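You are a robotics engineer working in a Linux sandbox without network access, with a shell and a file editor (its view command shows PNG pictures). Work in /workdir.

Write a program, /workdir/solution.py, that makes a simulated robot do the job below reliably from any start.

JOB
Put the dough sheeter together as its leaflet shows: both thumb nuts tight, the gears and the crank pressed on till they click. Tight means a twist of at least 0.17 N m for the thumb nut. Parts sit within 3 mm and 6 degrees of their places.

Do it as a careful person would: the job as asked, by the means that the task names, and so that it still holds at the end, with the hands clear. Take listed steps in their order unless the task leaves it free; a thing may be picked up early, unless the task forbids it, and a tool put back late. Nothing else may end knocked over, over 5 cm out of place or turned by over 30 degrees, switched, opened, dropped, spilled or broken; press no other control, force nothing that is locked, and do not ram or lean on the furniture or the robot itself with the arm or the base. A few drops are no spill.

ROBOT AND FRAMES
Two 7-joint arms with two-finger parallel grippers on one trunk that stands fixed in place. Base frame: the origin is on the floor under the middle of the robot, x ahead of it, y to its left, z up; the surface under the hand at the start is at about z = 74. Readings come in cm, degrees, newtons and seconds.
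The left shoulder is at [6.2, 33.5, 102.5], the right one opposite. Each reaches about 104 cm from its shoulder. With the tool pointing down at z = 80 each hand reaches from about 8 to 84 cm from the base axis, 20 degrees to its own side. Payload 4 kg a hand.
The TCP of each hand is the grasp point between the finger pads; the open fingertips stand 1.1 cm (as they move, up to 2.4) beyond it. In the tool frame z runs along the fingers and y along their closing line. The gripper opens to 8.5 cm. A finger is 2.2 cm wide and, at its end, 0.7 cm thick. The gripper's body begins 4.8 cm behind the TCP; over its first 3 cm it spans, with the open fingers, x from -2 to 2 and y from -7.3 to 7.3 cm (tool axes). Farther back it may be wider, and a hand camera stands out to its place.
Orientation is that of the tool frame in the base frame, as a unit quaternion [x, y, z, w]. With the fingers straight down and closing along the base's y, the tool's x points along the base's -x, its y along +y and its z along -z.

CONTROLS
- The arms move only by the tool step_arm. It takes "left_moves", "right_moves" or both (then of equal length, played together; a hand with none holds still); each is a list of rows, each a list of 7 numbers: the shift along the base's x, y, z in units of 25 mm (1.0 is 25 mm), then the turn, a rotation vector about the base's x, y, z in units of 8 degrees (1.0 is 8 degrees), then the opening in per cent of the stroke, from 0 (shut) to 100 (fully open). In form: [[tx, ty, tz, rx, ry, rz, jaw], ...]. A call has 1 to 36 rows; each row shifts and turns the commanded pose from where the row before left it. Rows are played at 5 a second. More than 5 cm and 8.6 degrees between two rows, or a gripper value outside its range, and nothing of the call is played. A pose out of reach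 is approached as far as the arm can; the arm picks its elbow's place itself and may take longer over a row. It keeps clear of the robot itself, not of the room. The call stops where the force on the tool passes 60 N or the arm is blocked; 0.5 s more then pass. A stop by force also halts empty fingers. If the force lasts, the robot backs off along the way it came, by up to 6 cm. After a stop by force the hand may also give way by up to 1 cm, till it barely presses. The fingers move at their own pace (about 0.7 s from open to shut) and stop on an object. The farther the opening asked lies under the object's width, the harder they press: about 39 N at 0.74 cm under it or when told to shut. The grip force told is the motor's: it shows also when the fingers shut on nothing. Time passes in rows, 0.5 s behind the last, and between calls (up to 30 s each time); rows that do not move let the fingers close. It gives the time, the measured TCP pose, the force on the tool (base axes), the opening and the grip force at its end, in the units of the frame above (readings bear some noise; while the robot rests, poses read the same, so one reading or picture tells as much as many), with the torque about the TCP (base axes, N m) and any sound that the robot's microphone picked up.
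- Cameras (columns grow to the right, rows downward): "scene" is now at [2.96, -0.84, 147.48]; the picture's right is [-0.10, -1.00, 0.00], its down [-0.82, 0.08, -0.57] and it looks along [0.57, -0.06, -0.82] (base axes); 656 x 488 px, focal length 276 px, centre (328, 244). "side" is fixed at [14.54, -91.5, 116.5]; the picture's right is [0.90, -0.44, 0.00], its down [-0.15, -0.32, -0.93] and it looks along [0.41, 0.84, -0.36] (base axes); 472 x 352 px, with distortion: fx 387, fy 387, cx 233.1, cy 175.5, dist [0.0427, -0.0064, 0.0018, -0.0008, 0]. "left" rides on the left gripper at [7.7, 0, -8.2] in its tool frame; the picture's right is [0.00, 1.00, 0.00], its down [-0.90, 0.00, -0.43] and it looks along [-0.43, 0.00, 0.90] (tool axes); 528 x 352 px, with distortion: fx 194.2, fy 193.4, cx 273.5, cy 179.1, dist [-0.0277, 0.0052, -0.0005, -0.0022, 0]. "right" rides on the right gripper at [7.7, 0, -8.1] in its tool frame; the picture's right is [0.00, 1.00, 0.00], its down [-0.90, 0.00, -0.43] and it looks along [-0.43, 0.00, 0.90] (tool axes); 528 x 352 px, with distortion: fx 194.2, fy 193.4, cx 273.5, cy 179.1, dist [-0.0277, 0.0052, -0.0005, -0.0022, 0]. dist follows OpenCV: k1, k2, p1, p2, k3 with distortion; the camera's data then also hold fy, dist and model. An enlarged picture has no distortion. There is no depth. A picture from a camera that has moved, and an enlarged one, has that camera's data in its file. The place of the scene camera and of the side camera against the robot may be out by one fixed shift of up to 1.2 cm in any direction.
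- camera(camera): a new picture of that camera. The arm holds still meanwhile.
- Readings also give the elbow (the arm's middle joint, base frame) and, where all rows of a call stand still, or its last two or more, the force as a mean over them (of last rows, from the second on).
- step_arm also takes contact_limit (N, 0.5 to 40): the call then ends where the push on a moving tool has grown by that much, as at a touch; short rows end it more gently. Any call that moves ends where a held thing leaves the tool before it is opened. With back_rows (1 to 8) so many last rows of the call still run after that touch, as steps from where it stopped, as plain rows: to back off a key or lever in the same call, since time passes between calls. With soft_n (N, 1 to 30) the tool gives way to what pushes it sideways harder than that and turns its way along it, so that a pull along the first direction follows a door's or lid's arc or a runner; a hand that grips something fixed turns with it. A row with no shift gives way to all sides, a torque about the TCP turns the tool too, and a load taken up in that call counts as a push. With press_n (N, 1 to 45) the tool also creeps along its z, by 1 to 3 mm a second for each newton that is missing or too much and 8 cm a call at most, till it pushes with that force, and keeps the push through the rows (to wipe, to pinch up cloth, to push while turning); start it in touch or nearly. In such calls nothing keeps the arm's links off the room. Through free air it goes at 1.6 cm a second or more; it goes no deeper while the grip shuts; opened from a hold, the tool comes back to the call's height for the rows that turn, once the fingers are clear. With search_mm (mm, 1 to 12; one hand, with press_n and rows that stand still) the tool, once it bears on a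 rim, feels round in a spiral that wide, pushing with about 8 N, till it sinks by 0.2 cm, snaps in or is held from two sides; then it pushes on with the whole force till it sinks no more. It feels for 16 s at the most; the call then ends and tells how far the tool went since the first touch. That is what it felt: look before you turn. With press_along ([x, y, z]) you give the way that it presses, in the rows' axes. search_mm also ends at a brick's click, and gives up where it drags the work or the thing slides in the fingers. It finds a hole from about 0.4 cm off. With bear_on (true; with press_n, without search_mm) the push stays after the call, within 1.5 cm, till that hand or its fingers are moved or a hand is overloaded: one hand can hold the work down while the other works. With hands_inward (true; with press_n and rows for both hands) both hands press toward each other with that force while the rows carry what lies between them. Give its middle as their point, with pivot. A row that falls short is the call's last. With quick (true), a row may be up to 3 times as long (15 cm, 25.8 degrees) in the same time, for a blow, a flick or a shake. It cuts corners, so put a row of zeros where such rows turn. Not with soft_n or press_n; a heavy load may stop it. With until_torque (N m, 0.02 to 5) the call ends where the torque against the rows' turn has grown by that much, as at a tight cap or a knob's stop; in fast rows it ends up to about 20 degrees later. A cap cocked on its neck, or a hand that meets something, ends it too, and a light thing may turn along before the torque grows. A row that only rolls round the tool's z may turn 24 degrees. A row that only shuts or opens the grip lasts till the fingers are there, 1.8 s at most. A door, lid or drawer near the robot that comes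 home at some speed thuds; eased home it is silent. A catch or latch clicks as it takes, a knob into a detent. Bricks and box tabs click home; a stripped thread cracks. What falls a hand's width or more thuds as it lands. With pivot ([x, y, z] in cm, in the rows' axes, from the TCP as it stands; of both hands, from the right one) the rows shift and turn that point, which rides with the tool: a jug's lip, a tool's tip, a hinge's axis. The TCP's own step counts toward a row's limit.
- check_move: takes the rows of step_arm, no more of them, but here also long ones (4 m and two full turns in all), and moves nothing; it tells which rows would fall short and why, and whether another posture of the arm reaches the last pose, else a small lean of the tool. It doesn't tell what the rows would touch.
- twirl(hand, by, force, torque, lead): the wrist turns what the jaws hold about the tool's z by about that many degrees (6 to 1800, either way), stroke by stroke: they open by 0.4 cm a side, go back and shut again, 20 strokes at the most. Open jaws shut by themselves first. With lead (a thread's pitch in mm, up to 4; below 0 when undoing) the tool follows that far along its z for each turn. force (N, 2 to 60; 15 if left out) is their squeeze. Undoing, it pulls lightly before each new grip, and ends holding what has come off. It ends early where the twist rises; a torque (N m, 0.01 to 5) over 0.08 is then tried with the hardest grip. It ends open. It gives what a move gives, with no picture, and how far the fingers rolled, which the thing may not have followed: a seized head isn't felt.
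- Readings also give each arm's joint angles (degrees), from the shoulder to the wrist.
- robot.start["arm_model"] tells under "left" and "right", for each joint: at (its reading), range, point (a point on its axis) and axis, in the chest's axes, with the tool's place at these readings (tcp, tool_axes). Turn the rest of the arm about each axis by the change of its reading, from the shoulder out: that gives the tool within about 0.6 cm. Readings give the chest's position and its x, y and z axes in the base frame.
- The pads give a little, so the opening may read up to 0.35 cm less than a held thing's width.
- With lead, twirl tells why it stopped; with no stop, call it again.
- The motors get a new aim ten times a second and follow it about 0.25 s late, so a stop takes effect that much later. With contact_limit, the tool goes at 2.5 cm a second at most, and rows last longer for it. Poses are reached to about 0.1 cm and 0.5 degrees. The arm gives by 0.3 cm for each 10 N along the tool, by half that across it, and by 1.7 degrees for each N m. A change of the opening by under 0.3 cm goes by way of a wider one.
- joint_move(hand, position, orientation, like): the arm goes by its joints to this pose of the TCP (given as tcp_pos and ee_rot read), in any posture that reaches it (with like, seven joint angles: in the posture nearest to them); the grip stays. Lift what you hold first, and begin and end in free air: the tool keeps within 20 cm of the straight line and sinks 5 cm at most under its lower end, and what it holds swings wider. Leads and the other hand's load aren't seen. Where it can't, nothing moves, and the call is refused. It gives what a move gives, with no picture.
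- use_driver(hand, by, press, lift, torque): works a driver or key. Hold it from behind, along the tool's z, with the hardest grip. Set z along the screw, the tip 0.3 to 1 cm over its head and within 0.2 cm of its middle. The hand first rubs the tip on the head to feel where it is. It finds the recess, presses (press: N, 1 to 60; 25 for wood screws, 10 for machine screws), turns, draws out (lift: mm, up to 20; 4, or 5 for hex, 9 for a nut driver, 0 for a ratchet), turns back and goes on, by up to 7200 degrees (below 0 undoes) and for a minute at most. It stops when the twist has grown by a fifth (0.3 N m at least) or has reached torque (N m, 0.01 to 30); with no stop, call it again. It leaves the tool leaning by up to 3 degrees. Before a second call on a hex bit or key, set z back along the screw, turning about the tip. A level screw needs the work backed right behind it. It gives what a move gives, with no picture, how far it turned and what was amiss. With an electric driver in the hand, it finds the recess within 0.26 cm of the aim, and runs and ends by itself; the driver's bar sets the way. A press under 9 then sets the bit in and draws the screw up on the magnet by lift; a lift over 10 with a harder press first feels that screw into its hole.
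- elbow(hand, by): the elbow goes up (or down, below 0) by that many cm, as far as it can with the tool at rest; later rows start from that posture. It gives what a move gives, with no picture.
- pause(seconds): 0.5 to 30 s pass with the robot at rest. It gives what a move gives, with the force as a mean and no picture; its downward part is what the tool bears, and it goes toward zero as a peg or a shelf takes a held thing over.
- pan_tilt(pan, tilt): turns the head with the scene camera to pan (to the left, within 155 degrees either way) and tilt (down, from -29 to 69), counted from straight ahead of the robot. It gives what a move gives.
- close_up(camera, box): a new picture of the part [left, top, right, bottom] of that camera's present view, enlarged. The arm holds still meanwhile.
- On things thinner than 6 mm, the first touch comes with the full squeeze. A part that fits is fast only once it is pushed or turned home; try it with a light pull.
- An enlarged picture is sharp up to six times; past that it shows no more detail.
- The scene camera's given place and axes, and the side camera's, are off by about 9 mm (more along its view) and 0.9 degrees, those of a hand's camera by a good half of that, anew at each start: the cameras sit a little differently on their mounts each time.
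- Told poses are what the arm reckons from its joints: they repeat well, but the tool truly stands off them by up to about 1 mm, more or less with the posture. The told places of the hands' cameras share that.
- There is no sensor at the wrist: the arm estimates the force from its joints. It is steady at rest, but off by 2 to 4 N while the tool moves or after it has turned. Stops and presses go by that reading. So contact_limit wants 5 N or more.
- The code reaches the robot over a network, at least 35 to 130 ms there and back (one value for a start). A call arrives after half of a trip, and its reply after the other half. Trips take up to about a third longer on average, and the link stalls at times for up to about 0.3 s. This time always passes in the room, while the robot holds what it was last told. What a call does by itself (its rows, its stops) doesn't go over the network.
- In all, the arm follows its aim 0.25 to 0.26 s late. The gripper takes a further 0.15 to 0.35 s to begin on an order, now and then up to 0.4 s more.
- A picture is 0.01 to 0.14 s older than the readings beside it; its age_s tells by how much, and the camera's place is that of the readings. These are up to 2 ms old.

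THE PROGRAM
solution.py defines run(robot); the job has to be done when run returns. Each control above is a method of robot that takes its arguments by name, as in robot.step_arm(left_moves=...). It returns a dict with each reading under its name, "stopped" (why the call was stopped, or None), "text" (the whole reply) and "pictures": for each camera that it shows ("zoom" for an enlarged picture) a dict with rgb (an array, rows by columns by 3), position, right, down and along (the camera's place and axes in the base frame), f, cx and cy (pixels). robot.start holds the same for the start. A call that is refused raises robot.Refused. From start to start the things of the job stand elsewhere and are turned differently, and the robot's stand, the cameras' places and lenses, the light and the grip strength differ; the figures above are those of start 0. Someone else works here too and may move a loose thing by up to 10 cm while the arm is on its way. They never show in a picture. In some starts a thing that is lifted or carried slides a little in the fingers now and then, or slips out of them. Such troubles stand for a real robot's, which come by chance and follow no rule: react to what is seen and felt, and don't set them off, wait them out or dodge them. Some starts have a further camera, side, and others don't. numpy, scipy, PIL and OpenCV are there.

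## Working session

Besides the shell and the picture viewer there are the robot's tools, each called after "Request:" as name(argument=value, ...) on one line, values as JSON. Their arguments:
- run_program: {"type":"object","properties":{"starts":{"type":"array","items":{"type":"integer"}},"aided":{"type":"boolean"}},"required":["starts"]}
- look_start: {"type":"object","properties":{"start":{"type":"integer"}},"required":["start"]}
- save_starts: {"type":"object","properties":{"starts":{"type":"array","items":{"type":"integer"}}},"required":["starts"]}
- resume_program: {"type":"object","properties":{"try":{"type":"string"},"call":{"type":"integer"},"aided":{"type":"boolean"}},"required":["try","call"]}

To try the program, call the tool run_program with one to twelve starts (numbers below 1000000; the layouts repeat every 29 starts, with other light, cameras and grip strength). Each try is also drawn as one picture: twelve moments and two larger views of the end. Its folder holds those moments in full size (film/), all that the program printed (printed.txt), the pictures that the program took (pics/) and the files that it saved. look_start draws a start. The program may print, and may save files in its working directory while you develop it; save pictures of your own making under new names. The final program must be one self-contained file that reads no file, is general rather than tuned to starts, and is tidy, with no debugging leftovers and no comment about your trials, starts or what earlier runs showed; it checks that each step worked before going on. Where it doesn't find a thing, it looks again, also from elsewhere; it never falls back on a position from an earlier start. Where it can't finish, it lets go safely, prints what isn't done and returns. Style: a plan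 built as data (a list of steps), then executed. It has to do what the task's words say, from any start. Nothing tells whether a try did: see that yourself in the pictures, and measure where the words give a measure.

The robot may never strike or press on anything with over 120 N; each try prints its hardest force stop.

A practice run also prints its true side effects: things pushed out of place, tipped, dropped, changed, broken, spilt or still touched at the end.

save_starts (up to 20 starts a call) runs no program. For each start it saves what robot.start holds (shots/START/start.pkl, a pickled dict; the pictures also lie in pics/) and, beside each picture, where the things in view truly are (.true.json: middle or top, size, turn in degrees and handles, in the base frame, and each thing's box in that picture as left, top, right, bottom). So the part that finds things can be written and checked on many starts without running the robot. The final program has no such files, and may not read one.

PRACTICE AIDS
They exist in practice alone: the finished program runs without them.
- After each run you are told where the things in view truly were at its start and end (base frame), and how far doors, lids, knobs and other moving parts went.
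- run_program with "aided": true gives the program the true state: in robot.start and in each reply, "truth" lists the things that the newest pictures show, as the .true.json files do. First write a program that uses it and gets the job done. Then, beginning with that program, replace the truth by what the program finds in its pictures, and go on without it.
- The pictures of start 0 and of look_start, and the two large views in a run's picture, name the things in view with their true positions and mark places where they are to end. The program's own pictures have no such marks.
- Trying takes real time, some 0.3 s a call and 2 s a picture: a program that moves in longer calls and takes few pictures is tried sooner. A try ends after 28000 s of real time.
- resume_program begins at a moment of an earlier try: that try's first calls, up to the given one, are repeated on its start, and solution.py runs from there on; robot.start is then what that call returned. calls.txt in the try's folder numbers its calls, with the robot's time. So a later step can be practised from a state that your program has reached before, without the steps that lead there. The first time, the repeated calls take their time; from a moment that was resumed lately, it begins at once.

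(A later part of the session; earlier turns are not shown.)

```bash
cd /workdir && cat src/75_fitter.py
```

```text
# ---------------------------------------------------------------------------
# Carrying out the steps
# ---------------------------------------------------------------------------

ATTEMPTS = 9
TOUCH = 7               # N
PITCH = 0.125           # of the studs' thread
TIGHT = 0.25            # N m
SHORTEST_STROKE = 8     # poses
SPARE_REACH = 1.2


class Fitter:
    def __init__(self, robot):
        self.link, self.bench = Link(robot), Bench()
        self.head = Head(self.link)
        self.hands = {name: Hand(self.link, name) for name in HANDS}
        self.hand = self.hands["left"]
        self.shunned = []       # tool poses that have been tried in vain during this step
        self.stale = []         # and those from which it has looked already

    def carry_out(self, step):
        """Do a step, trying again after each setback; tells whether it got done."""
        self.shunned, self.stale, self.bench.frame.studied = [], [], False
        for _ in range(ATTEMPTS):
            try:
                if step.action is not Fitter.survey:
                    self.find_missing()
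                step.action(self, step)
                return True
            except Setback as setback:
                print(f"Setback ({step.text}): {setback}")
                if isinstance(setback, Missing):
                    self.bench.forget(setback.thing)
        return False

    @contextlib.contextmanager
    def trying(self, tool):
        """Shun a tool pose for the rest of the step if the work there meets a setback."""
        self.shunned.append(tool)
        yield
        self.shunned.pop()

    def stand_down(self):
        """Set down what is still held, and take the hands away."""
        try:
            if self.hand.held:
                self.set_down()
            self.use(None)
        except Setback as setback:
            print("The hands stay where they are:", setback)

    def use(self, name):
        """Park the other hand and work with this one; with None both are parked."""
        for hand in self.hands.values():
            if hand.name != name and distance(hand.tool, hand.rest)[0] > 1:
                hand.travel(hand.rest, self.bench.things)
        self.hand = self.hands.get(name, self.hand)
        return self.hand

    # -- Looking --

    def overview(self):
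        self.use(None)
        table = box(*zip(TABLE_LOW, TABLE_HIGH), (TABLE, TABLE))
        return self.head.look(np.vstack([table, (TABLE_HIGH[0] + 20, 0, TABLE + 27)]))

    def view_of(self, point, radius, names=None, focal=190, handicap=lambda tool: 0):
        """Take a hand's camera over a point and look at what lies round it; the first name is preferred."""
        def drawback(tool):
            return handicap(tool) + 1.5 * sum(abs(tool - other).max() < 3 for other in self.stale)

        names = names or sorted(HANDS, key=lambda name: name != self.hand.name)[:1 if self.hand.held else 2]
        options = [(*self.hands[name].viewpoint(point, self.bench.things, drawback), name) for name in names]
        _, tool, name = min(options, key=lambda option: option[0] + 4 * names.index(option[2]))
        if tool is None:
            raise Setback("no hand can look there")
        self.stale.append(tool)
        self.use(name).travel(tool, self.bench.things)
        if not self.hand.held and self.hand.opening < STROKE:
            self.hand.set_jaws(STROKE)
        return self.hand.look(point + lathe(2, (0, 0), [(0, radius)]), focal)

    def views_of(self, marks, count, things, radius, names=None, focal=190, suits=lambda way: True):
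        """Views from different sides, from which the things hide few of the marks; all but the first have to suit."""
        def hidden(tool):
            camera = tool @ CAMERA_MOUNT
            local = apply(inverse(camera), marks)
            return (screened(camera[:3, 3], marks, [*screens, (fingers_shape(STROKE), tool, 0.3)])
                    | (abs(local[:, :2] / local[:, 2:] + (0, 0.15)) > (1.1, 0.6)).any(1))

        def handicap(tool):
            way = unit((tool @ CAMERA_MOUNT)[:3, 3] - middle)
            if any(way @ other > 0.87 or not suits(way) for other in ways):
                return 40
            return 30 * np.average(hidden(tool), weights=weights)

        middle, ways, weights = marks.mean(0), [], np.ones(len(marks))
        screens = [(thing.kind.shape, thing.pose, -0.1) for thing in things
                   if np.linalg.norm(thing.middle - middle) < thing.kind.shape.radius + radius + 10]
        for _ in range(count):
            view = self.view_of(middle, radius, names, focal, handicap)
            ways.append(unit(view.pose[:3, 3] - middle))
            weights[hidden(view.carrier.pose)] *= 3
            yield view

    def calibrate(self, name):
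        """Find how a hand's camera sits, from views of the frame at both ends and turned about."""
        bench, hand, sightings = self.bench, self.hands[name], []
        frame = Belief(None, (2, 2, 0, 0, 0, 5))
        for end, least_turn in ((6, 0), (-6, 0), (0, 115)):
            before = hand.tool
            view = self.view_of(apply(bench.frame.pose, (end, 0, 3)), 23, [name], 330,
                                lambda tool: 0 if distance(before, tool)[1] >= least_turn else math.inf)
            if not bench.find_frame(Search(view), bench.frame.middle[:2] - 12, bench.frame.middle[:2] + 12):
                raise Setback("the hand's camera does not show the frame")
            if not sightings:
                frame.pose = frame.prior = on_table(bench.frame.pose)
            view.carrier = Belief(view.carrier.pose, (0.04,) * 6)
            view.carrier.pose = frame.pose @ inverse(bench.frame.pose) @ view.carrier.prior
            sightings.append(Sighting(view, FRAME.shape, [frame]))
        fit(sightings, [frame, hand.mount] + [sighting.view.carrier for sighting in sightings], (0.6, 0.4, 0.25, 0.12))
        bench.place_frame(frame.pose)
        if min(fit([sighting], [], [0.12]) for sighting in sightings) < LEAST_MERIT:
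            hand.mount.pose = CAMERA_MOUNT
            raise Setback("the views of the frame do not agree")

    def survey(self, step):
        self.bench = bench = Bench()
        for hand in self.hands.values():
            if distance(hand.tool, hand.rest)[0] > 1:
                hand.follow([shift(z=max(0, TABLE + 38 - hand.aim[2, 3])) @ hand.aim])
        search = Search(self.overview())
        bench.add_found(search, LEAFLET, FAINT_MERIT)
        if not bench.find_frame(search, TABLE_LOW, TABLE_HIGH):
            raise Setback("the frame is not to be seen")
        from_afar = bench.frame.pose
        for name in reversed(HANDS):
            self.calibrate(name)
        self.head.align(search.view, from_afar, bench.frame.pose)
        bench.things = [bench.frame]
        for least, kind in itertools.product((SURE_MERIT, FAINT_MERIT), KINDS):
            if bench.lacks(kind):
                bench.add_found(search, kind, SURE_MERIT if kind.grips else least)

    def find_missing(self):
        for kind in KINDS:
            while kind.grips and self.bench.lacks(kind):
                self.seek(kind)

    def seek(self, kind):
        """Look for a thing: where it was last, from the head, along the frame's sides, and all over the table."""
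        bench, seen, doubtful = self.bench, [], []

        def shows(view, low, high, leaning=False):
            if kind is FRAME:
                return bench.find_frame(Search(view), low, high)
            for thing in bench.likeliest(view, kind, np.maximum(low, TABLE_LOW), np.minimum(high, TABLE_HIGH), leaning):
                bench.things.append(thing)
                with contextlib.suppress(Missing):
                    doubtful.append((self.inspect(thing) - bench.doubt(thing), thing))
                    if doubtful[-1][0] > SURE_MERIT:
                        return True
                bench.forget(thing)
            return False

        def shows_near(place):
            place = np.clip(place[:2], TABLE_LOW, TABLE_HIGH)
            try:
                seen.append((self.view_of(np.r_[place, TABLE], 21, focal=450), place - 19, place + 19))
            except Missing:
                raise
            except Setback:
                return False
            return shows(*seen[-1])

        def shows_among(marks):
            views = self.views_of(marks, 3, bench.machine, 17, focal=450)
            return any(shows(view, marks.min(0)[:2] - 7, marks.max(0)[:2] + 7) for view in views)

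        last = [thing.middle for thing in [bench.frame] + bench.missed if thing.kind is kind][-1:]
        sides = [apply(bench.frame.pose, marks) for marks in mirrored(1, [grid((-7, -2.5, 2.5, 7), (4, 6.5, 9), [2.5])])]
        behind_frame = bench.frame.middle * [1.25, 1.25, 0]
        cells = sorted(grid((35, 60, 75), (-45, -22, 0, 22, 45), [0]), key=lambda at: np.linalg.norm(at - behind_frame))
        if (any(map(shows_near, last)) or shows(self.overview(), TABLE_LOW, TABLE_HIGH)
                or shows_near(bench.frame.middle) or any(map(shows_among, sides))
                or any(shows(*entry, leaning=True) for entry in seen) or any(map(shows_near, [behind_frame] + cells))):
            return
        if not doubtful:
            raise Setback(f"the {kind.name} is not to be seen")
        bench.things.append(replace(best_first(doubtful)[0][1]))

    def inspect(self, thing, name=None):
        """See from close by how a thing lies; gives how well it fits what is seen."""
        kind, before = thing.kind, thing.pose
        marks = apply(before, kind.shape.points[::len(kind.shape.points) // 40])
        views = list(self.views_of(marks, 2, self.bench.others(thing), kind.shape.radius + 7,
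                                   name and [name, OTHER[name]], suits=lambda way: abs(way @ before[:3, 0]) >= kind.slant))
        share = self.bench.study(views, thing)
        if share < LEAST_MERIT:
            raise Missing(thing, "is not where it seemed to be")
        if kind.tip:
            thing.pose = max((thing.pose @ way for way in about(Z, 2)),
                             key=lambda where: self.tip_merit(thing, where) * 1.2 ** (where[:, 0] @ before[:, 0]))
        thing.studied = True
        return share

    def tip_merit(self, thing, where):
        """How plainly an enlarged picture shows a part's telling end where that pose would have it.

        A plain bore's edge shows inside a chamfer too, so a chamfered face gets the benefit of the doubt.
        """
        tip = thing.kind.tip
        view = self.hand.look(apply(where, tip.points))
        share, _ = best_fit([view], tip, [(where, where, (0.12, 0.1, 0.1, 0, 0, 0), 0)], self.bench.screens(thing))
        return (share + 0.05) * (1.4 if (inverse(where) @ view.pose)[0, 3] < 0 else 1)

    def sight_hold(self, *points):
        """Measure how the part sits in the hand; gives the view, which takes in these points too."""
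        hand, thing = self.hand, self.hand.held
        view = hand.look(np.vstack([*points, apply(hand.tool @ hand.hold, thing.kind.shape.corners + box(1, 1, 1))]))
        self.bench.track_hold(view, hand)
        return view

    def sight(self, points):
        """Measure both the frame and the part in the hand, from where the hand is."""
        if not self.bench.track_frame(self.sight_hold(points)) and not self.bench.frame.studied:
            self.seek(FRAME)
            self.bench.frame.studied = True
            raise Setback("the frame is not where it was")

    # -- Taking parts up and setting them down --

    def seat_berth(self, step):
        frame = self.bench.frame.pose
        return Berth([frame @ seat for seat in step.seats], frame[:3, :3] @ step.way, seated=True,
                     aside=self.bench.outward(apply(frame, step.seat)))

    def route(self, thing, berths, things=None, names=HANDS, choices=None):
        """The best way to take a thing from where it lies to the berths."""
        source = Berth([thing.pose @ symmetry for symmetry in thing.kind.symmetries])
        if thing.way is not None:
            source.way, source.seated, source.aside = thing.way, True, self.bench.outward(thing.middle)
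        return best_route(thing.kind, [*berths, source], things or self.bench.others(thing),
                          {name: 1.5 * (name != self.hand.name) for name in names}, choices, self.shunned)

    def routes_to_seat(self, thing, step):
        """Straight to the seat, or, for a long part that has fallen over, from hand to hand."""
        kind, berth = thing.kind, self.seat_berth(step)
        yield self.route(thing, [berth])
        if kind.shape.radius < 8 or flattened(kind, thing.pose)[1]:
            return
        legs = filter(None, (best_route(kind, [berth], self.bench.others(thing), {name: 0}, [grasp])
                             for name in HANDS for grasp in grasps(kind)))
        for leg in sorted(legs, key=lambda leg: leg.cost):
            giver = OTHER[leg.hand]
            firsts = [grasp for grasp in grasps(kind)
                      if meeting(self.bench.aloft, {giver: grasp, leg.hand: leg.grasp}) is not None]
            route = firsts and self.route(thing, [], names=[giver], choices=firsts)
            yield route and replace(route, second=leg.grasp)

    def onward(self, berth, roughly=False):
        """The best way to bring what is in the hand to a berth; roughly takes no heed of how it has slid."""
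        hand = self.hand
        length, angle = distance(hand.grasp.pose, inverse(hand.hold))
        grasp = hand.grasp if roughly or (length < 0.3 and angle < 4) else replace(hand.grasp, pose=inverse(hand.hold))
        route = best_route(hand.held.kind, [berth], self.bench.others(hand.held), {hand.name: 0}, [grasp], self.shunned)
        return route.visits[0] if route and not route.blockers else None

    def pick(self, thing, route):
        """Take a thing up. Gives False, with the hand empty, if it turns out to lie otherwise."""
        hand, visit, kind = self.use(route.hand), route.visits[-1], thing.kind
        hand.travel(visit.empty[-1], self.bench.things)
        hand.opening, hand.way_out, thing.studied = visit.opening, visit.empty, False
        hand.go(beyond(visit.empty, STAND_OFF)[::-1])
        view = hand.look(apply(thing.pose, kind.shape.corners + box(1.5, 1.5, 1.5)))
        if not self.bench.settle(view, thing):
            return False
        where = nearest([thing.pose @ symmetry for symmetry in kind.symmetries], visit.pose)
        move = where @ inverse(visit.pose)
        length, angle = distance(visit.empty[0], move @ visit.empty[0])
        if length > 0.6 or angle > 7:
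            thing.studied = True
            return False
        hand.way_out = [move @ tool for tool in visit.empty]
        goal = hand.way_out[0]
        hand.go([goal @ shift(z=-STAND_OFF)])
        hand.follow([goal], 0.5, contact_limit=TOUCH + 1)
        if distance(hand.tool, goal)[0] > 0.4:
            raise Setback(f"the fingers met something on the way to the {kind.name}")
< truncated lines 293-400 >
...       """Take off a shelf that overhangs a fallen part, till the part is out; tells whether there is one."""
        for step in PLAN:
            shelf = self.bench.seated(step) if step.kind is SHELF else None
            if shelf and gap(thing.kind.shape, [shift(z=rise) @ thing.pose for rise in (3, 6, 9)], shelf, 4.0) < 4:
                shelf.seat, shelf.way, shelf.studied = None, step.way, True
                self.move_aside(shelf)
                if not any(self.move_aside(thing) for _ in range(5)):
                    raise Setback(f"the {thing.kind.name} is still out of reach")
                self.fit(step)
                return True
        return False

    def shove(self, thing):
        """Push a part that no grasp reaches out into the open."""
        thing.studied = False
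        for name, tool, end in shoves(thing, self.bench.frame, self.bench.others(thing)):
            if all(distance(tool, other)[0] > 1 for other in self.shunned):
                break
        else:
            raise Setback(f"the fingers cannot get at the {thing.kind.name}")
        self.shunned.append(tool)
        hand, way_in = self.use(name), retreat(name, tool)[::-1]
        hand.travel(way_in[0], self.bench.things)
        hand.set_jaws(0)
        hand.way_out = way_in[::-1]
        hand.go(way_in, contact_limit=TOUCH + 2)
        hand.follow([end], 0.4, contact_limit=TOUCH + 2)
        hand.way_out = retreat(name, hand.aim)
        thing.pose, thing.way = pose(0.7 * (hand.aim - tool)[:3, 3]) @ thing.pose, None

    # -- Getting ready --

    def as_built(self, until=None):
        """The fixed things, and the parts on their seats as they will be before a step."""
        steps = itertools.takewhile(lambda step: step is not until, PLAN)
        return [thing for thing in self.bench.things if not thing.kind.grips] + [
            Thing(step.kind, self.bench.frame.pose @ step.seats[0], step.seats[0]) for step in steps if step.kind]

    def reaches(self, step):
        """Whether a hand will be able to do a step where the frame stands."""
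        things = self.as_built(step)
        if step.action is Fitter.screw:
            return any(len(self.stroke(name, things[-1].pose, things[:-1])) >= SHORTEST_STROKE for name in HANDS)
        route = best_route(step.kind, [self.seat_berth(step)], things, dict.fromkeys(HANDS, 0))
        return route is not None and route.cost < 9

    def in_the_way(self, lane):
        return [thing for thing in self.bench.others(self.bench.frame)
                if gap(FRAME.shape, lane, thing, 1.5) < gap(FRAME.shape, lane[0], thing, 1.5) - 0.2]

    def needed_pushes(self):
        """The least pushes after which the hands reach all the frame's seats, and the frame's way."""
        bench, start = self.bench, self.bench.frame.pose
        steps = sorted((step for step in PLAN[::-1] if step.kind), key=lambda step: step.action is Fitter.fit)

        def serves(where):
            bench.place_frame(shift(SPARE_REACH) @ where)
            hitch = next((step for step in steps if not self.reaches(step)), None)
            steps.sort(key=lambda step: step is not hitch)
            bench.place_frame(start)
            return hitch is None

        options = [] if serves(start) else grid(range(-12, 13, 2), range(-18, 19, 2), range(-90, 91, 30))
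        for amounts in sorted(options, key=lambda amounts: abs(amounts) @ (1, 1, 0.2) + 3 * np.count_nonzero(amounts)):
            pushes, lane = [amount * np.eye(6)[k] for k, amount in zip((1, 0, 5), amounts) if amount], [start]
            for push in pushes:
                lane += between(lane[-1], lane[-1] @ nudge(push), 1, 5)
            nearer = lane[-1][0, 3] < start[0, 3] - 1
            on_the_table = apply(lane[-1], FRAME.shape.vertices)[:, 0].min() > np.min(bench.ground, 0)[0] - 4
            if (nearer and on_the_table and all(thing.loose for thing in self.in_the_way(lane))
                    and serves(shift(1) @ lane[-1])):
                return pushes, lane
        return [], []

    def bring_near(self, step):
        """Push the frame to where the hands can work on it, if they can't where it is."""
        bench = self.bench
        for _ in range(3):
            pushes, bench.lane = self.needed_pushes()
            if not pushes:
                break
            for thing in self.in_the_way(bench.lane):
                if thing in self.in_the_way(bench.lane):
                    self.move_aside(thing)
            for push in pushes:
                self.push_frame(push)
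        bench.lane = []

    def push_frame(self, push):
        """Push with open fingers: lengthwise against two brackets, else from within the channel."""
        bench, options = self.bench, []
        stance = shift(3.1 * np.sign(push[0]), 0, 8) if push[0] else shift(z=2.7) @ turn(90 * Z)
        give = np.sign(push) * (1, 0.7, 0, 0, 0, 6)
        for hand, flip in itertools.product(self.hands.values(), about(Z, 2)):
            start, end = (bench.frame.pose @ nudge(six) @ stance @ DOWN @ flip for six in (0 * push, push))
            path = np.array([*hand.way_up(start)[::-1], start, *between(start, end), *hand.way_up(end)])
            if followable(hand.name, path):
                options.append((strain(hand.name, path).max() - 4 * gap(hand_shape(STROKE), path[:3], bench.frame),
                                hand, start, end))
        if not options:
            raise Setback("no hand can push the frame")
        _, hand, start, end = min(options, key=lambda option: option[0])
        way_in = [*hand.way_up(start)[::-1], start]
        self.use(hand.name).travel(way_in[0], bench.things)
        hand.opening, hand.way_out = STROKE, way_in[::-1]
        hand.go(way_in, contact_limit=TOUCH + 2)
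        hand.follow([bench.frame.pose @ nudge(push + give) @ inverse(bench.frame.pose) @ start, end], 0.3, 1.5)
        hand.way_out = [hand.aim, *hand.way_up(hand.aim)]
        bench.place_frame(hand.aim @ inverse(start) @ bench.frame.pose)
        self.seek(FRAME)

    def make_room(self, step):
        """Move the parts that could not go straight to their seats once others are on the frame."""
        for later in PLAN[::-1]:
            for thing in self.bench.loose(later.kind) if later.action is Fitter.fit else ():
                things = self.as_built(later)
                if any(gap(thing.kind.shape, thing.pose, other, 12.0) < 12 for other in things if other.kind is SHELF):
                    route = self.route(thing, [self.seat_berth(later)], things)
                    if route is None or route.cost > 10:
                        self.move_aside(thing)

    # -- Fitting --

    def fit(self, step):
        """Fetch a part and bring it home."""
        for _ in range(6):
            if self.hand.held and self.hand.held.kind is not step.kind:
                self.set_down()
            if self.hand.held:
                return self.bring_home(step)
            thing = self.handiest(step)
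            route = self.fetch(thing, lambda part: self.routes_to_seat(part, step))
            if route is None:
                self.move_aside(thing)
            elif route.second:
                self.hand_over(route.second)
        raise Setback(f"no grasp takes the {step.kind.name} to its seat")

    def handiest(self, step):
        def cost(thing):
            route = self.route(thing, [self.seat_berth(step)])
            return thing.way is None, route.cost if route else math.inf

        things = self.bench.loose(step.kind)
        return min(things, key=cost) if len(things) > 1 else things[0]

    def bring_home(self, step):
        hand, bench, thing = self.use(self.hand.name), self.bench, self.hand.held
        for looked in (False, True):
            visit = self.onward(self.seat_berth(step))
            if visit is None or hand.tries > 1:
                self.set_down()
                raise Setback(f"the {thing.kind.name} could not reach its seat as it was held")
            if not looked or sum(distance(hand.aim, visit.loaded[-1])) > 6:
                hand.travel(visit.loaded[-1], bench.things)
            if not looked:
                self.sight(apply(bench.frame.pose, FRAME.shape.corners))
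        seat = inverse(bench.frame.pose) @ visit.pose
        hand.way_out, hand.tries = visit.loaded, hand.tries + 1
        hand.go(beyond(visit.loaded, np.linalg.norm(step.way))[::-1], contact_limit=TOUCH + 2)
        self.sight(apply(visit.pose, thing.kind.shape.corners + box(4, 4, 1)))
        goal, way = bench.frame.pose @ seat @ inverse(hand.hold), bench.frame.pose[:3, :3] @ step.way
        hand.way_out = [goal @ inverse(visit.loaded[0]) @ tool for tool in visit.loaded]
        hand.go([pose(way) @ goal])
        if not self.feel_home(goal, unit(way), step.clicks):
            if thing.kind.tip:
                hand.hold = hand.hold @ turn(180 * Z)
                hand.grasp = replace(hand.grasp, pose=turn(180 * Z) @ hand.grasp.pose)
            raise Setback(f"the {thing.kind.name} did not click this way round")
        self.let_go(visit)
        self.confirm(step, thing)

    def feel_home(self, goal, out, clicks):
        """Move in to the goal, feeling round where the part bears on a rim; False if a due click fails to come."""
        hand, sounds, inward = self.hand, len(self.link.sounds), (-out).tolist()

        def short():
            return (hand.tool - goal)[:3, 3] @ out

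        def clicked():
            return any(word in str(self.link.sounds[sounds:]) for word in ("snap", "click"))

        def arrived():
            hand.follow([pose(-(short() + 0.45) * out) @ hand.aim], 0.3, contact_limit=TOUCH)
            return short() < 0.15 or (clicks and clicked())

        def arrived_beside(offset):
            hand.follow([pose(0.3 * out) @ hand.aim, pose((short() + 0.3) * out + offset) @ goal])
            return arrived()

        def arrived_by_search():
            hand.follow([hand.aim] * 3, press_n=9, search_mm=3, press_along=inward)
            return arrived()

        across = [axis for axis in self.bench.frame.pose[:3, :3].T if abs(axis @ out) < 0.5]
        offsets = [length * way * axis for length in (0.11, 0.22) for axis in across for way in (1, -1)]
        if not (arrived() or any(map(arrived_beside, offsets)) or arrived_by_search()):
            raise Setback(f"the {hand.held.kind.name} stopped {short():.1f} cm short of its seat")
        if clicks and not clicked():
            hand.follow([hand.aim] * 5, press_n=12, press_along=inward)
        return clicked() or not clicks

    def confirm(self, step, thing):
        """Check in a picture that a part sits where it belongs."""
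        bench = self.bench
        view = self.hand.look(apply(thing.pose, thing.kind.shape.corners + box(5, 5, 5)))
        bench.track_frame(view)
        seat = nearest(step.seats, inverse(bench.frame.pose) @ thing.pose)
        way = bench.frame.pose[:3, :3] @ step.way
        length, angle = bench.seat_miss(view, thing, step.seats if step.spins else [seat], way)
        if step.clicks or (length < 0.28 and angle < 5.5):
            thing.seat = nearest(step.seats, inverse(bench.frame.pose) @ thing.pose)
            bench.place_frame(bench.frame.pose)
        else:
            thing.seat, thing.way, thing.studied = None, way, length < math.inf
            raise Setback(f"the {thing.kind.name} does not sit right")

    def recheck(self, step):
        """Look again at the parts that merely rest on the frame, and put right what has shifted."""
        for earlier in PLAN[:PLAN.index(step)]:
            if earlier.kind in (SHELF, GUARD):
                thing = self.bench.seated(earlier)
                if thing:
                    self.view_of(thing.middle, 1)
                    self.confirm(earlier, thing)
                else:
                    self.fit(earlier)

    # -- Screwing --

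    @staticmethod
    def stroke(name, nut, things):
        """The longest turn about a nut (given by its pose) that a hand can make in one go, as tool poses."""
        tools = [pose(apply(nut, (0, 0, 0.3 + fingertip(2.3)))) @ turn(-angle * Z) @ DOWN
                 for angle in range(0, 360, 20)]
        free = [leeway(name, [tool, tool @ shift(z=-2.5)]).min() > 0
                and all(gap(hand_shape(3.3), tool, thing) > LEAST_GAP for thing in things) for tool in tools]
        runs = [[]]
        for tool, usable in 2 * list(zip(tools, free)):
            if not (usable and followable(name, runs[-1][-1:] + [tool])):
                runs.append([])
            runs[-1] += [tool] * bool(usable)
        return max(runs, key=len)

    def screw(self, step):
        """Run a nut down its stud in long, light strokes, and tighten it."""
        bench = self.bench
        nut = min((thing for thing in bench.things if thing.kind is step.kind),
                  key=lambda thing: distance(thing.pose, bench.frame.pose @ step.seats[0])[0])
        start = bench.frame.pose @ pose(step.way) @ step.seats[0]
        name, tools = max(((name, self.stroke(name, start, bench.others(nut))) for name in HANDS),
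                          key=lambda option: len(option[1]) + 3 * (option[0] == self.hand.name))
        if len(tools) < SHORTEST_STROKE:
            raise Setback("no hand can turn the nut where it is")
        hand = self.use(name)
        way_in = [*hand.way_up(tools[0])[::-1], tools[0]]
        hand.travel(way_in[0], bench.things)
        hand.set_jaws(3.3)
        try:
            hand.go(way_in, contact_limit=TOUCH + 2)
            if nut.seat is not None:
                nut.seat = None
                self.run_down(tools, 0.9 * 360 * step.way[2] / PITCH)
            hand.follow(tools[3:4], angle=24)
            self.tighten()
        finally:
            hand.way_out = [hand.aim, *hand.way_up(hand.aim)]
        hand.withdraw()
        self.confirm(step, nut)

    def run_down(self, tools, angle):
        hand = self.hand
        while angle > 40:
            stroke, hand.opening = tools[:1 + int(angle / 20)], 1.95
            stopped = hand.follow(stroke, angle=24, until_torque=0.45)["stopped"]
            if hand.width < 2.05:
                hand.set_jaws(3.3)
                raise Setback("the fingers find no nut on the stud")
            hand.opening = 3.3
            reached = np.argmin([distance(tool, hand.aim)[1] for tool in stroke])
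            hand.follow([hand.aim, stroke[reached]])
            hand.follow(stroke[reached::-1], angle=24)
            angle = 0 if stopped else angle - 20 * reached

    def tighten(self):
        hand, stopped = self.hand, None
        for _ in range(5):
            stopped = stopped or self.link.call("twirl", hand=hand.name, by=720, force=20, torque=TIGHT,
                                                lead=4 * PITCH)["stopped"]
        hand.aim, hand.opening = hand.tool, hand.width
        if "torque asked" not in (stopped or ""):
            raise Setback(f"the nut did not come tight: {stopped}")
```

```bash
cd /workdir && sed -n 290,402p src/75_fitter.py; cat src/80_plan.py; cat dev/wrap.py
```

```text
        hand.follow([goal], 0.5, contact_limit=TOUCH + 1)
        if distance(hand.tool, goal)[0] > 0.4:
            raise Setback(f"the fingers met something on the way to the {kind.name}")
        hand.take(thing, route.grasp, goal)
        thing.way = None
        hand.way_out = [pose((tool - visit.empty[0])[:3, 3]) @ pose(goal[:3, 3], (move @ tool)[:3, :3])
                        for tool in visit.loaded]
        hand.withdraw()
        return True

    def fetch(self, thing, routes, depth=0):
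        """Take a thing up by the first of the routes(thing) that exists, clearing what is in the way."""
        for _ in range(6):
            route = next(filter(None, routes(thing)), None)
            if not thing.studied:
                self.inspect(thing, route and route.hand)
            elif route is None or (route.blockers and depth > 1):
                return None
            elif route.blockers:
                self.move_aside(route.blockers[0], depth + 1)
                thing.studied = False
            else:
                with self.trying(route.visits[-1].empty[0]):
                    taken = self.pick(thing, route)
                if taken:
                    return route
        raise Setback(f"the {thing.kind.name} could not be taken up")

    def hand_over(self, grasp):
        """Pass what is held to the other hand, which takes it by that grasp."""
        giver, taker, thing = self.hand, self.hands[OTHER[self.hand.name]], self.hand.held
        where = meeting(self.bench.aloft, {giver.name: giver.grasp, taker.name: grasp})
        giver.travel(where @ giver.grasp.pose, self.bench.things)
        taker.travel(where @ grasp.pose @ shift(z=-12), self.bench.others(thing))
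        self.sight_hold()
        goal = giver.tool @ giver.hold @ grasp.pose
        taker.opening, taker.way_out = min(grasp.width + 2, STROKE), [goal, taker.aim]
        taker.go([goal @ shift(z=-7), goal], stride=1, contact_limit=TOUCH + 2)
        giver.follow([giver.aim])
        try:
            taker.take(thing, grasp, goal)
        except Missing as missing:
            raise Setback(f"the {taker.name} hand could not take the {thing.kind.name} over") from missing
        self.hand, giver.held, giver.way_out = taker, None, [giver.aim @ shift(z=-12)]
        giver.set_jaws(min(giver.width + 2, STROKE))
        self.use(taker.name)

    def let_go(self, visit):
        """Open the fingers and back them off."""
        hand, thing = self.hand, self.hand.held
        thing.pose, hand.held = hand.tool @ hand.hold, None
        hand.way_out = [hand.aim @ inverse(visit.empty[0]) @ tool for tool in visit.empty]
        hand.set_jaws(visit.opening)
        hand.follow([hand.aim @ shift(z=-STAND_OFF)], 1.5)

    def set_down(self, spots=()):
        """Put what is in the hand on the table, on one of these spots if it can."""
        hand, thing = self.use(self.hand.name), self.hand.held
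        ups = (*thing.kind.ups, thing.pose[2, :3], -hand.hold[2, :3])
        choices = itertools.chain([spots], (self.bench.free_spots(thing, up) for up in ups))
        visits = (self.onward(Berth([spot @ s for spot in choice for s in thing.kind.symmetries]), roughly)
                  for choice in choices if choice for roughly in (False, True))
        visit = next(filter(None, visits), None)
        if visit is None:
            raise Setback(f"there is no place to set the {thing.kind.name} down")
        with self.trying(visit.loaded[0]):
            hand.travel(visit.loaded[-1], self.bench.things)
            self.sight_hold()
            sag = np.clip(TABLE - lowest(thing.kind.shape, visit.loaded[0] @ hand.hold), 0, 8)
            hand.way_out = visit.loaded
            hand.go(beyond(visit.loaded, 5 + sag)[::-1])
            hand.follow([visit.loaded[0], shift(z=-1.2) @ visit.loaded[0]], 0.4, contact_limit=TOUCH)
            if hand.tool[2, 3] > visit.loaded[0][2, 3] + 1.7 + sag:
                raise Setback(f"the {thing.kind.name} met something above the table")
        self.let_go(visit)

    def move_aside(self, thing, depth=0):
        """Set a part down where there is room, if possible lying so that it can go on to its seat.

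        Gives False if it could only be shoved a little.
        """
        kind = thing.kind
        steps = [step for step in PLAN if step.kind is kind and step.action is Fitter.fit]
        step = steps[sum(other.kind is kind for other in self.bench.machine)]

        def berth(spots, costs=0.0):
            return Berth([spot @ symmetry for spot in spots for symmetry in kind.symmetries], costs=costs)

        def onward_costs(spots):
            things = self.as_built(step) + [other for other in self.bench.others(thing) if other.loose]
            leg = best_route(kind, [self.seat_berth(step), berth(spots)], things, dict.fromkeys(HANDS, 0))
            legs = [leg and best_route(kind, [berth([spot])], things, {leg.hand: 0}, [leg.grasp]) for spot in spots]
            return np.repeat([leg.cost if leg else math.inf for leg in legs], len(kind.symmetries))

        def routes(_):
            for foresee, up in itertools.product((True, False), kind.ups):
                spots = self.bench.free_spots(thing, up)
                if spots:
                    yield self.route(thing, [berth(spots, onward_costs(spots) if foresee else 0.0)])
            yield self.route(thing, [], choices=grasps(kind) + skewed_grasps(kind))

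        route = self.fetch(thing, routes, depth)
        if route:
            self.set_down([visit.pose for visit in route.visits[:-1]])
        elif not self.uncover(thing):
            self.shove(thing)
            return False
        return True

    def uncover(self, thing):
        """Take off a shelf that overhangs a fallen part, till the part is out; tells whether there is one."""
        for step in PLAN:
            shelf = self.bench.seated(step) if step.kind is SHELF else None


# ---------------------------------------------------------------------------
# The job, in the leaflet's order
# ---------------------------------------------------------------------------

@dataclass(eq=False)
class Step:
    """seat and way are in the frame's axes; the part comes in straight from seat + way."""
    text: str
    action: callable
    kind: Kind = None
    seat: tuple = None
    way: np.ndarray = None
    clicks: bool = False
    spins: bool = False     # the part may sit turned any way about its shaft

    @property
    def seats(self):
        return [pose(self.seat) @ way for way in (about(X, 24) if self.spins else self.kind.symmetries)]


PLAN = [
    Step("find the frame and the parts", Fitter.survey),
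    Step("have the frame within reach", Fitter.bring_near),
    Step("make room round the frame", Fitter.make_room),
    Step("lay the scraper in the base's channel", Fitter.fit, SCRAPER, (0, 0, 1.45), 2.5 * Z),
    Step("lay the steel roller in the lower slots", Fitter.fit, STEEL_ROLLER, (0, 0, 7.2), 3.5 * Z),
    Step("slide a bearing block in at the gear end", Fitter.fit, BLOCK, (9.8, 0, 8.2), 7.5 * Z),
    Step("slide a bearing block in at the plain end", Fitter.fit, BLOCK, (-9.8, 0, 8.2), 7.5 * Z),
    Step("lay the blue roller on the blocks", Fitter.fit, BLUE_ROLLER, (0, 0, 11.46), 5 * Z),
    Step("set a feed shelf on the pins of the studs' side", Fitter.fit, SHELF, (0, 6, 8.58), 2.2 * Z),
    Step("set a feed shelf on the pins of the other side", Fitter.fit, SHELF, (0, -6, 8.58), 2.2 * Z),
    Step("set a bearing cap on the gear end", Fitter.fit, CAP, (9.8, 0, 12.26), 4.5 * Z),
    Step("set a bearing cap on the plain end", Fitter.fit, CAP, (-9.8, 0, 12.26), 4.5 * Z),
    Step("lay the tie bar over the studs", Fitter.fit, TIE_BAR, (0, 2.7, 15.27), 3.8 * Z),
    Step("put a thumb nut on the gear end's stud", Fitter.fit, NUT, (9.8, 2.7, 16.8), 2.3 * Z),
    Step("screw the gear end's thumb nut tight", Fitter.screw, NUT, (9.8, 2.7, 16.07), 0.73 * Z),
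    Step("put a thumb nut on the plain end's stud", Fitter.fit, NUT, (-9.8, 2.7, 16.8), 2.3 * Z),
    Step("screw the plain end's thumb nut tight", Fitter.screw, NUT, (-9.8, 2.7, 16.07), 0.73 * Z),
    Step("press the brass gear on the steel roller", Fitter.fit, BRASS_GEAR, (11.7, 0, 7.2), 4.8 * X, clicks=True),
    Step("press the black gear on the blue roller", Fitter.fit, BLACK_GEAR, (11.7, 0, 11.46), 2.6 * X, clicks=True),
    Step("stand the gear guard in its pocket", Fitter.fit, GUARD, (12.05, 0, 4.0), 10.7 * Z),
    Step("press the crank on the steel roller", Fitter.fit, CRANK, (13.28, 0, 7.2), 2.8 * X, clicks=True, spins=True),
    Step("see that the shelves and the guard still sit", Fitter.recheck),
]


def run(robot):
    fitter, left = Fitter(robot), list(PLAN)
    while left and fitter.carry_out(left[0]):
        print("Done:", left.pop(0).text)
    fitter.stand_down()
    for step in left:
        print("NOT DONE:", step.text)
# ---- development wrapper: logs, overlays, saved state ----
import pickle, time, os, traceback, io
np.set_printoptions(precision=2, suppress=True, linewidth=200)
_G = globals(); _log = None; _F = None; _n = [0]; _truth = {}
_TN = {'frame': 'sheeter frame', 'scraper': 'roller scraper', 'crank': 'crank handle'}
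def log(*a):
    if _log: print('%6.1f' % _F.link.readings['time'], *a, file=_log, flush=True)
_K = {k.name: k for k in KINDS + [FRAME]}
class _P(pickle.Pickler):
    def persistent_id(s, o):
        if isinstance(o, Kind): return ('kind', o.name)
        if isinstance(o, type) and _G.get(o.__name__) is o and o.__module__ == Kind.__module__: return ('class', o.__name__)
        if _F and o is _F.link.robot: return ('robot', 0)
class _U(pickle.Unpickler):
    robot = None
    def persistent_load(s, p): return _K[p[1]] if p[0] == 'kind' else _G[p[1]] if p[0] == 'class' else s.robot
def _dump(o, f): _P(open(f, 'wb')).dump(o)
def _load(f, robot=None):
    u = _U(open(f, 'rb')); u.robot = robot; return u.load()
def _vget(s): return {k: v for k, v in s.__dict__.items() if k not in ('smooth', 'edge_pixels')}
def _vset(s, d):
    View.__init__(s, dict(rgb=d['rgb'], f=1, cx=0, cy=0), None, None); s.__dict__.update(d)
View.__getstate__, View.__setstate__ = _vget, _vset
def _err(thing):
    c = [t for t in _truth.get('now', []) if t['name'] == _TN.get(thing.kind.name, thing.kind.name)]
    if not c: return ''
    m = apply(thing.pose, (3.95, 5, 0)) if thing.kind is CRANK else thing.middle
    t = min(c, key=lambda t: np.linalg.norm(m - t['centre']))
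    return 'ERR %s tilt %s' % (m - t['centre'], t['tilt'])
def _where(thing):
    w = thing.pose
    return '%s yaw %.1f up %s low %.2f' % (thing.middle, heading(w[:, 0]), w[2, :3], lowest(thing.kind.shape, w) - TABLE)
def overlay(view, bench, things, label):
    im = view.rgb[:, :, ::-1].copy(); sc = max(1, 700 / im.shape[1]); im = cv2.resize(im, None, fx=sc, fy=sc, interpolation=cv2.INTER_CUBIC); sh = []
    for t in things:
        s = Sighting(view, t.kind.shape, [Belief(t.pose)], bench.screens(t)); s.search(0.12); m = s.matches(0.05)[1]
        sh.append((m @ s.lengths, s.lengths.sum()))
        for p, k in zip(s.pixels, m):
            cv2.circle(im, tuple(int(a) for a in np.round(((p + .5) * sc - .5) * 16)), 12, (0, 255, 0) if k > 0.25 else (255, 0, 255), -1, cv2.LINE_AA, 4)
    a, b = np.sum(sh, 0) if sh else (0, 0)
    cv2.putText(im, '%s %.2f' % (label, a / max(b, 1)), (5, 18), 0, 0.6, (255, 0, 0), 2)
    return im, '%.2f/%.0f' % (a / max(b, 1), b)
def _watch(name):
    inner = getattr(Bench, name)
    def outer(self, view, *a, **k):
        if not _log: return inner(self, view, *a, **k)
        _n[0] += 1; n = _n[0]; t0 = time.process_time()
        _dump((self, view, a, k, _truth.get('now')), 'dbg/%03d_%s.pkl' % (n, name))
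        before = self.frame.pose if name == 'track_frame' else a[0].hold if name == 'track_hold' else a[0].pose
        r = inner(self, view, *a, **k); dt = time.process_time() - t0
        t = self.frame if name == 'track_frame' else a[0].held if name == 'track_hold' else a[0]
        if name == 'study':
            (a0, s0), (a1, s1) = [overlay(v, self, [t], '%d %s %s' % (n, name, t.kind.name)) for v in view]
            im, sh = np.hstack([a0, cv2.resize(a1, (a1.shape[1] * a0.shape[0] // a1.shape[0], a0.shape[0]))]), '%.2f/(%s %s)' % (r, s0, s1)
        else: im, sh = overlay(view, self, self.machine if t is self.frame else [t], '%d %s %s' % (n, name, t.kind.name))
        cv2.imwrite('dbg/%03d_%s.jpg' % (n, name), im)
        d = difference(inverse(a[0].hold), inverse(before)) if name == 'track_hold' else difference(before, t.pose)
        log('  #%d %s %s %s d%s' % (n, name, t.kind.name, sh, d), np.array(r) if name == 'seat_miss' else _where(t) if name in ('settle', 'study') else '', _err(t), '%.1fs' % dt)
        return r
    setattr(Bench, name, outer)
for _m in ('track_frame', 'track_hold', 'settle', 'study', 'seat_miss'): _watch(_m)
_add = Bench.add_found
def _add2(self, search, kind, *a, **k):
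    n0 = len(self.things); t0 = time.process_time()
    if _log and not hasattr(search, 'n'):
        _n[0] += 1; search.n = _n[0]; _dump((self, search.view, (kind,) + a, k, _truth.get('now')), 'dbg/%03d_add_found.pkl' % search.n)
    r = _add(self, search, kind, *a, **k)
    if _log:
        log('  #%d found %s' % (search.n, kind.name), *['%s %s' % (t.middle, _err(t)) for t in self.things[n0:]], '%.1fs' % (time.process_time() - t0))
        if kind is KINDS[-1] or self.missed or len(self.machine) > 1: cv2.imwrite('dbg/%03d_add_found.jpg' % search.n, overlay(search.view, self, self.things, '%d seek %s' % (search.n, kind.name))[0])
    return r
Bench.add_found = _add2
_lk = Bench.likeliest
def _lk2(self, view, kind, *a):
    if _log: _n[0] += 1; _dump((self, view, (kind,) + a, {}, _truth.get('now')), 'dbg/%03d_likeliest.pkl' % _n[0])
    r = _lk(self, view, kind, *a)
    if _log:
        if r: log('  #%d likeliest %s' % (_n[0], kind.name), *['%s %s' % (t.middle, _err(t)) for t in r])
        cv2.imwrite('dbg/%03d_likeliest.jpg' % _n[0], overlay(view, self, r, '%d seek %s' % (_n[0], kind.name))[0])
    return r
Bench.likeliest = _lk2
_ff = Bench.find_frame
def _ff2(self, search, *a):
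    if _log: _n[0] += 1; _dump((self, search.view, a, {}, _truth.get('now')), 'dbg/%03d_find_frame.pkl' % _n[0])
    r = _ff(self, search, *a)
    if _log:
        im, sh = overlay(search.view, self, self.machine, '%d frame' % _n[0]); cv2.imwrite('dbg/%03d_find_frame.jpg' % _n[0], im); log('  #%d find_frame' % _n[0], r, sh, _err(self.frame) if r else '')
    return r
Bench.find_frame = _ff2
_call = Link.call
def _call2(self, control, **a):
    try: r = _call(self, control, **a)
    except Setback as e: log('    REFUSED', str(e)[:150], a.get('position')); raise
    self.count = getattr(self, 'count', 0) + 1
    if 'truth' in r and control in ('close_up', 'camera'):
        old = _truth.get('now', []) if _truth.get('n') == self.count - 1 else []
        _truth.update(now=old + r['truth'], n=self.count)
    h = a.get('hand') or ('left' if 'left_moves' in a else 'right' if 'right_moves' in a else None)
    opts = {k: v for k, v in a.items() if k in ('contact_limit', 'press_n', 'search_mm', 'until_torque', 'by', 'soft_n')}
    if h and (r['stopped'] or r.get('heard') or set(opts) - {'contact_limit'}):
        log('    c%d' % self.count, control, h, opts, r[h + '_tcp_pos'], 'F', r[h + '_wrist_force'], 'T', r[h + '_torque'], 'w', r[h + '_grip_width'], (r['stopped'] or '').split('; the commanded')[0][:150], r.get('heard') or '', r.get('fingers rolled', ''))
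        if 'search_mm' in a and _G.get('VERBOSE'): log(r['text'])
    return r
Link.call = _call2
def _trace(cls, name, after):
    inner = getattr(cls, name)
    def outer(self, *a, **k):
        t0 = time.process_time(); r = None
        try:
            r = inner(self, *a, **k); return r
        finally:
            if _log: log(' ', name, after(self, r, *a), '%.1fs' % (time.process_time() - t0))
    setattr(cls, name, outer)
def _tilt(t): return np.degrees(np.arccos(np.clip(-t[2, 2], -1, 1)))
_trace(Fitter, 'route', lambda s, r, t, *a: t.kind.name + (' %s cost %.1f w %.1f tilts %s open %s %s' % (r.hand, r.cost, r.grasp.width, [round(_tilt(v.empty[0])) for v in r.visits], [v.opening for v in r.visits], [b.kind.name for b in r.blockers] or '') if r else ' NONE'))
_trace(Fitter, 'pick', lambda s, r, t, *a: '%s %s w %.2f' % (t.kind.name, r, s.hand.width))
_trace(Fitter, 'set_down', lambda s, r, *a: str(s.hand.tool[:3, 3]))
_trace(Fitter, 'calibrate', lambda s, r, n: '%s %s frame %s %s' % (n, difference(CAMERA_MOUNT, s.hands[n].mount.pose), _where(s.bench.frame), _err(s.bench.frame)))
_trace(Fitter, 'feel_home', lambda s, r, goal, *a: 'tool-goal in frame %s rot %s' % (s.bench.frame.pose[:3, :3].T @ (s.hand.tool - goal)[:3, 3], s.bench.frame.pose[:3, :3].T @ turn_of(s.hand.tool @ inverse(goal))))
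_trace(Fitter, 'tip_merit', lambda s, r, t, w: '%.2f %s' % (r or 0, _err(Thing(t.kind, w))))
_trace(Fitter, 'needed_pushes', lambda s, r: str(r[0]))
_trace(Fitter, 'push_frame', lambda s, r, p: '%s -> %s' % (p, _where(s.bench.frame)))
_trace(Fitter, 'shove', lambda s, r, t: '%s tilt %.0f %s' % (s.hand.name, _tilt(s.hand.tool), _where(t)))
_trace(Fitter, 'hand_over', lambda s, r, g: 'w %.2f' % s.hand.width)
_pick = Fitter.pick; _drop = {}
def _pick2(self, thing, route):
    r = _pick(self, thing, route); step = _drop.get('step')
    if r and step and thing.kind is step.kind:
        hand, rng = self.hand, _drop['rng']; _drop['step'] = None; visit = route.visits[-1]
        if rng.uniform() < 0.25:
            low = [t for t in visit.loaded if t[2, 3] > visit.loaded[0][2, 3] + 9.5][::-1]; hand.follow(low); hand.way_out = visit.loaded; how = 'lift'
        else:
            f = rng.uniform(0.3, 1.0); t = arm_at(hand.name, hand.joints * (1 - f) + f * joints_for(hand.name, route.visits[0].loaded[-1]))[1]
            hand.travel(t, self.bench.things); how = 'carry %.2f' % f
        hand.follow([hand.aim @ turn(rng.normal(0, 4, 3))]); thing.pose, hand.held = hand.tool @ hand.hold, None
        log('DROP', how, thing.kind.name, hand.tool[:3, 3]); hand.set_jaws(min(hand.width + 2, STROKE))
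        raise Missing(thing, 'DROP')
    return r
Fitter.pick = _pick2
_print = print
def print(*a, **k):
    if 'file' not in k: log(*a)
    if 'file' in k or not str(a[0]).startswith(('Done', 'NOT DONE', 'Setback')): _print(*a, **k)
def run(robot):
    global _log, _F
    os.makedirs('dbg', exist_ok=True); _log = open('log.txt', 'w'); first = 0; t0 = time.time(); c0 = time.process_time()
    if _G.get('RESUME'):
        first = RESUME[1]; _F = _load('/workdir/runs/%s/dbg/state%d.pkl' % RESUME, robot)
    else: _F = Fitter(robot)
    ok = True
    try:
        for i, step in list(enumerate(PLAN))[first:_G.get('LAST', 99) + 1]:
            _dump(_F, 'dbg/state%d.pkl' % i); log('STEP %d call %d real %.0f cpu %.0f: %s' % (i, getattr(_F.link, 'count', 0), time.time() - t0, time.process_time() - c0, step.text))
            if i in _G.get('DROP', ()) and step.action is Fitter.fit:
                _drop.update(step=step, rng=np.random.default_rng([i, int(1000 * abs(_F.bench.ground[3][0]))]))
                if _drop['rng'].uniform() > _G.get('CHANCE', 1): _drop['step'] = None
            ok = _F.carry_out(step)
            if not ok: break
        _dump(_F, 'dbg/state%d.pkl' % (i + 1)); log('END call %d' % _F.link.count)
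        if i == len(PLAN) - 1 or not ok: _F.stand_down()
    except Exception:
        ok = False; print(traceback.format_exc()[-900:])
    print('ALL DONE' if ok else 'FAILED', 'step', i, 'sim %.0f real %.0f cpu %.0f' % (_F.link.readings['time'], time.time() - t0, time.process_time() - c0))
```

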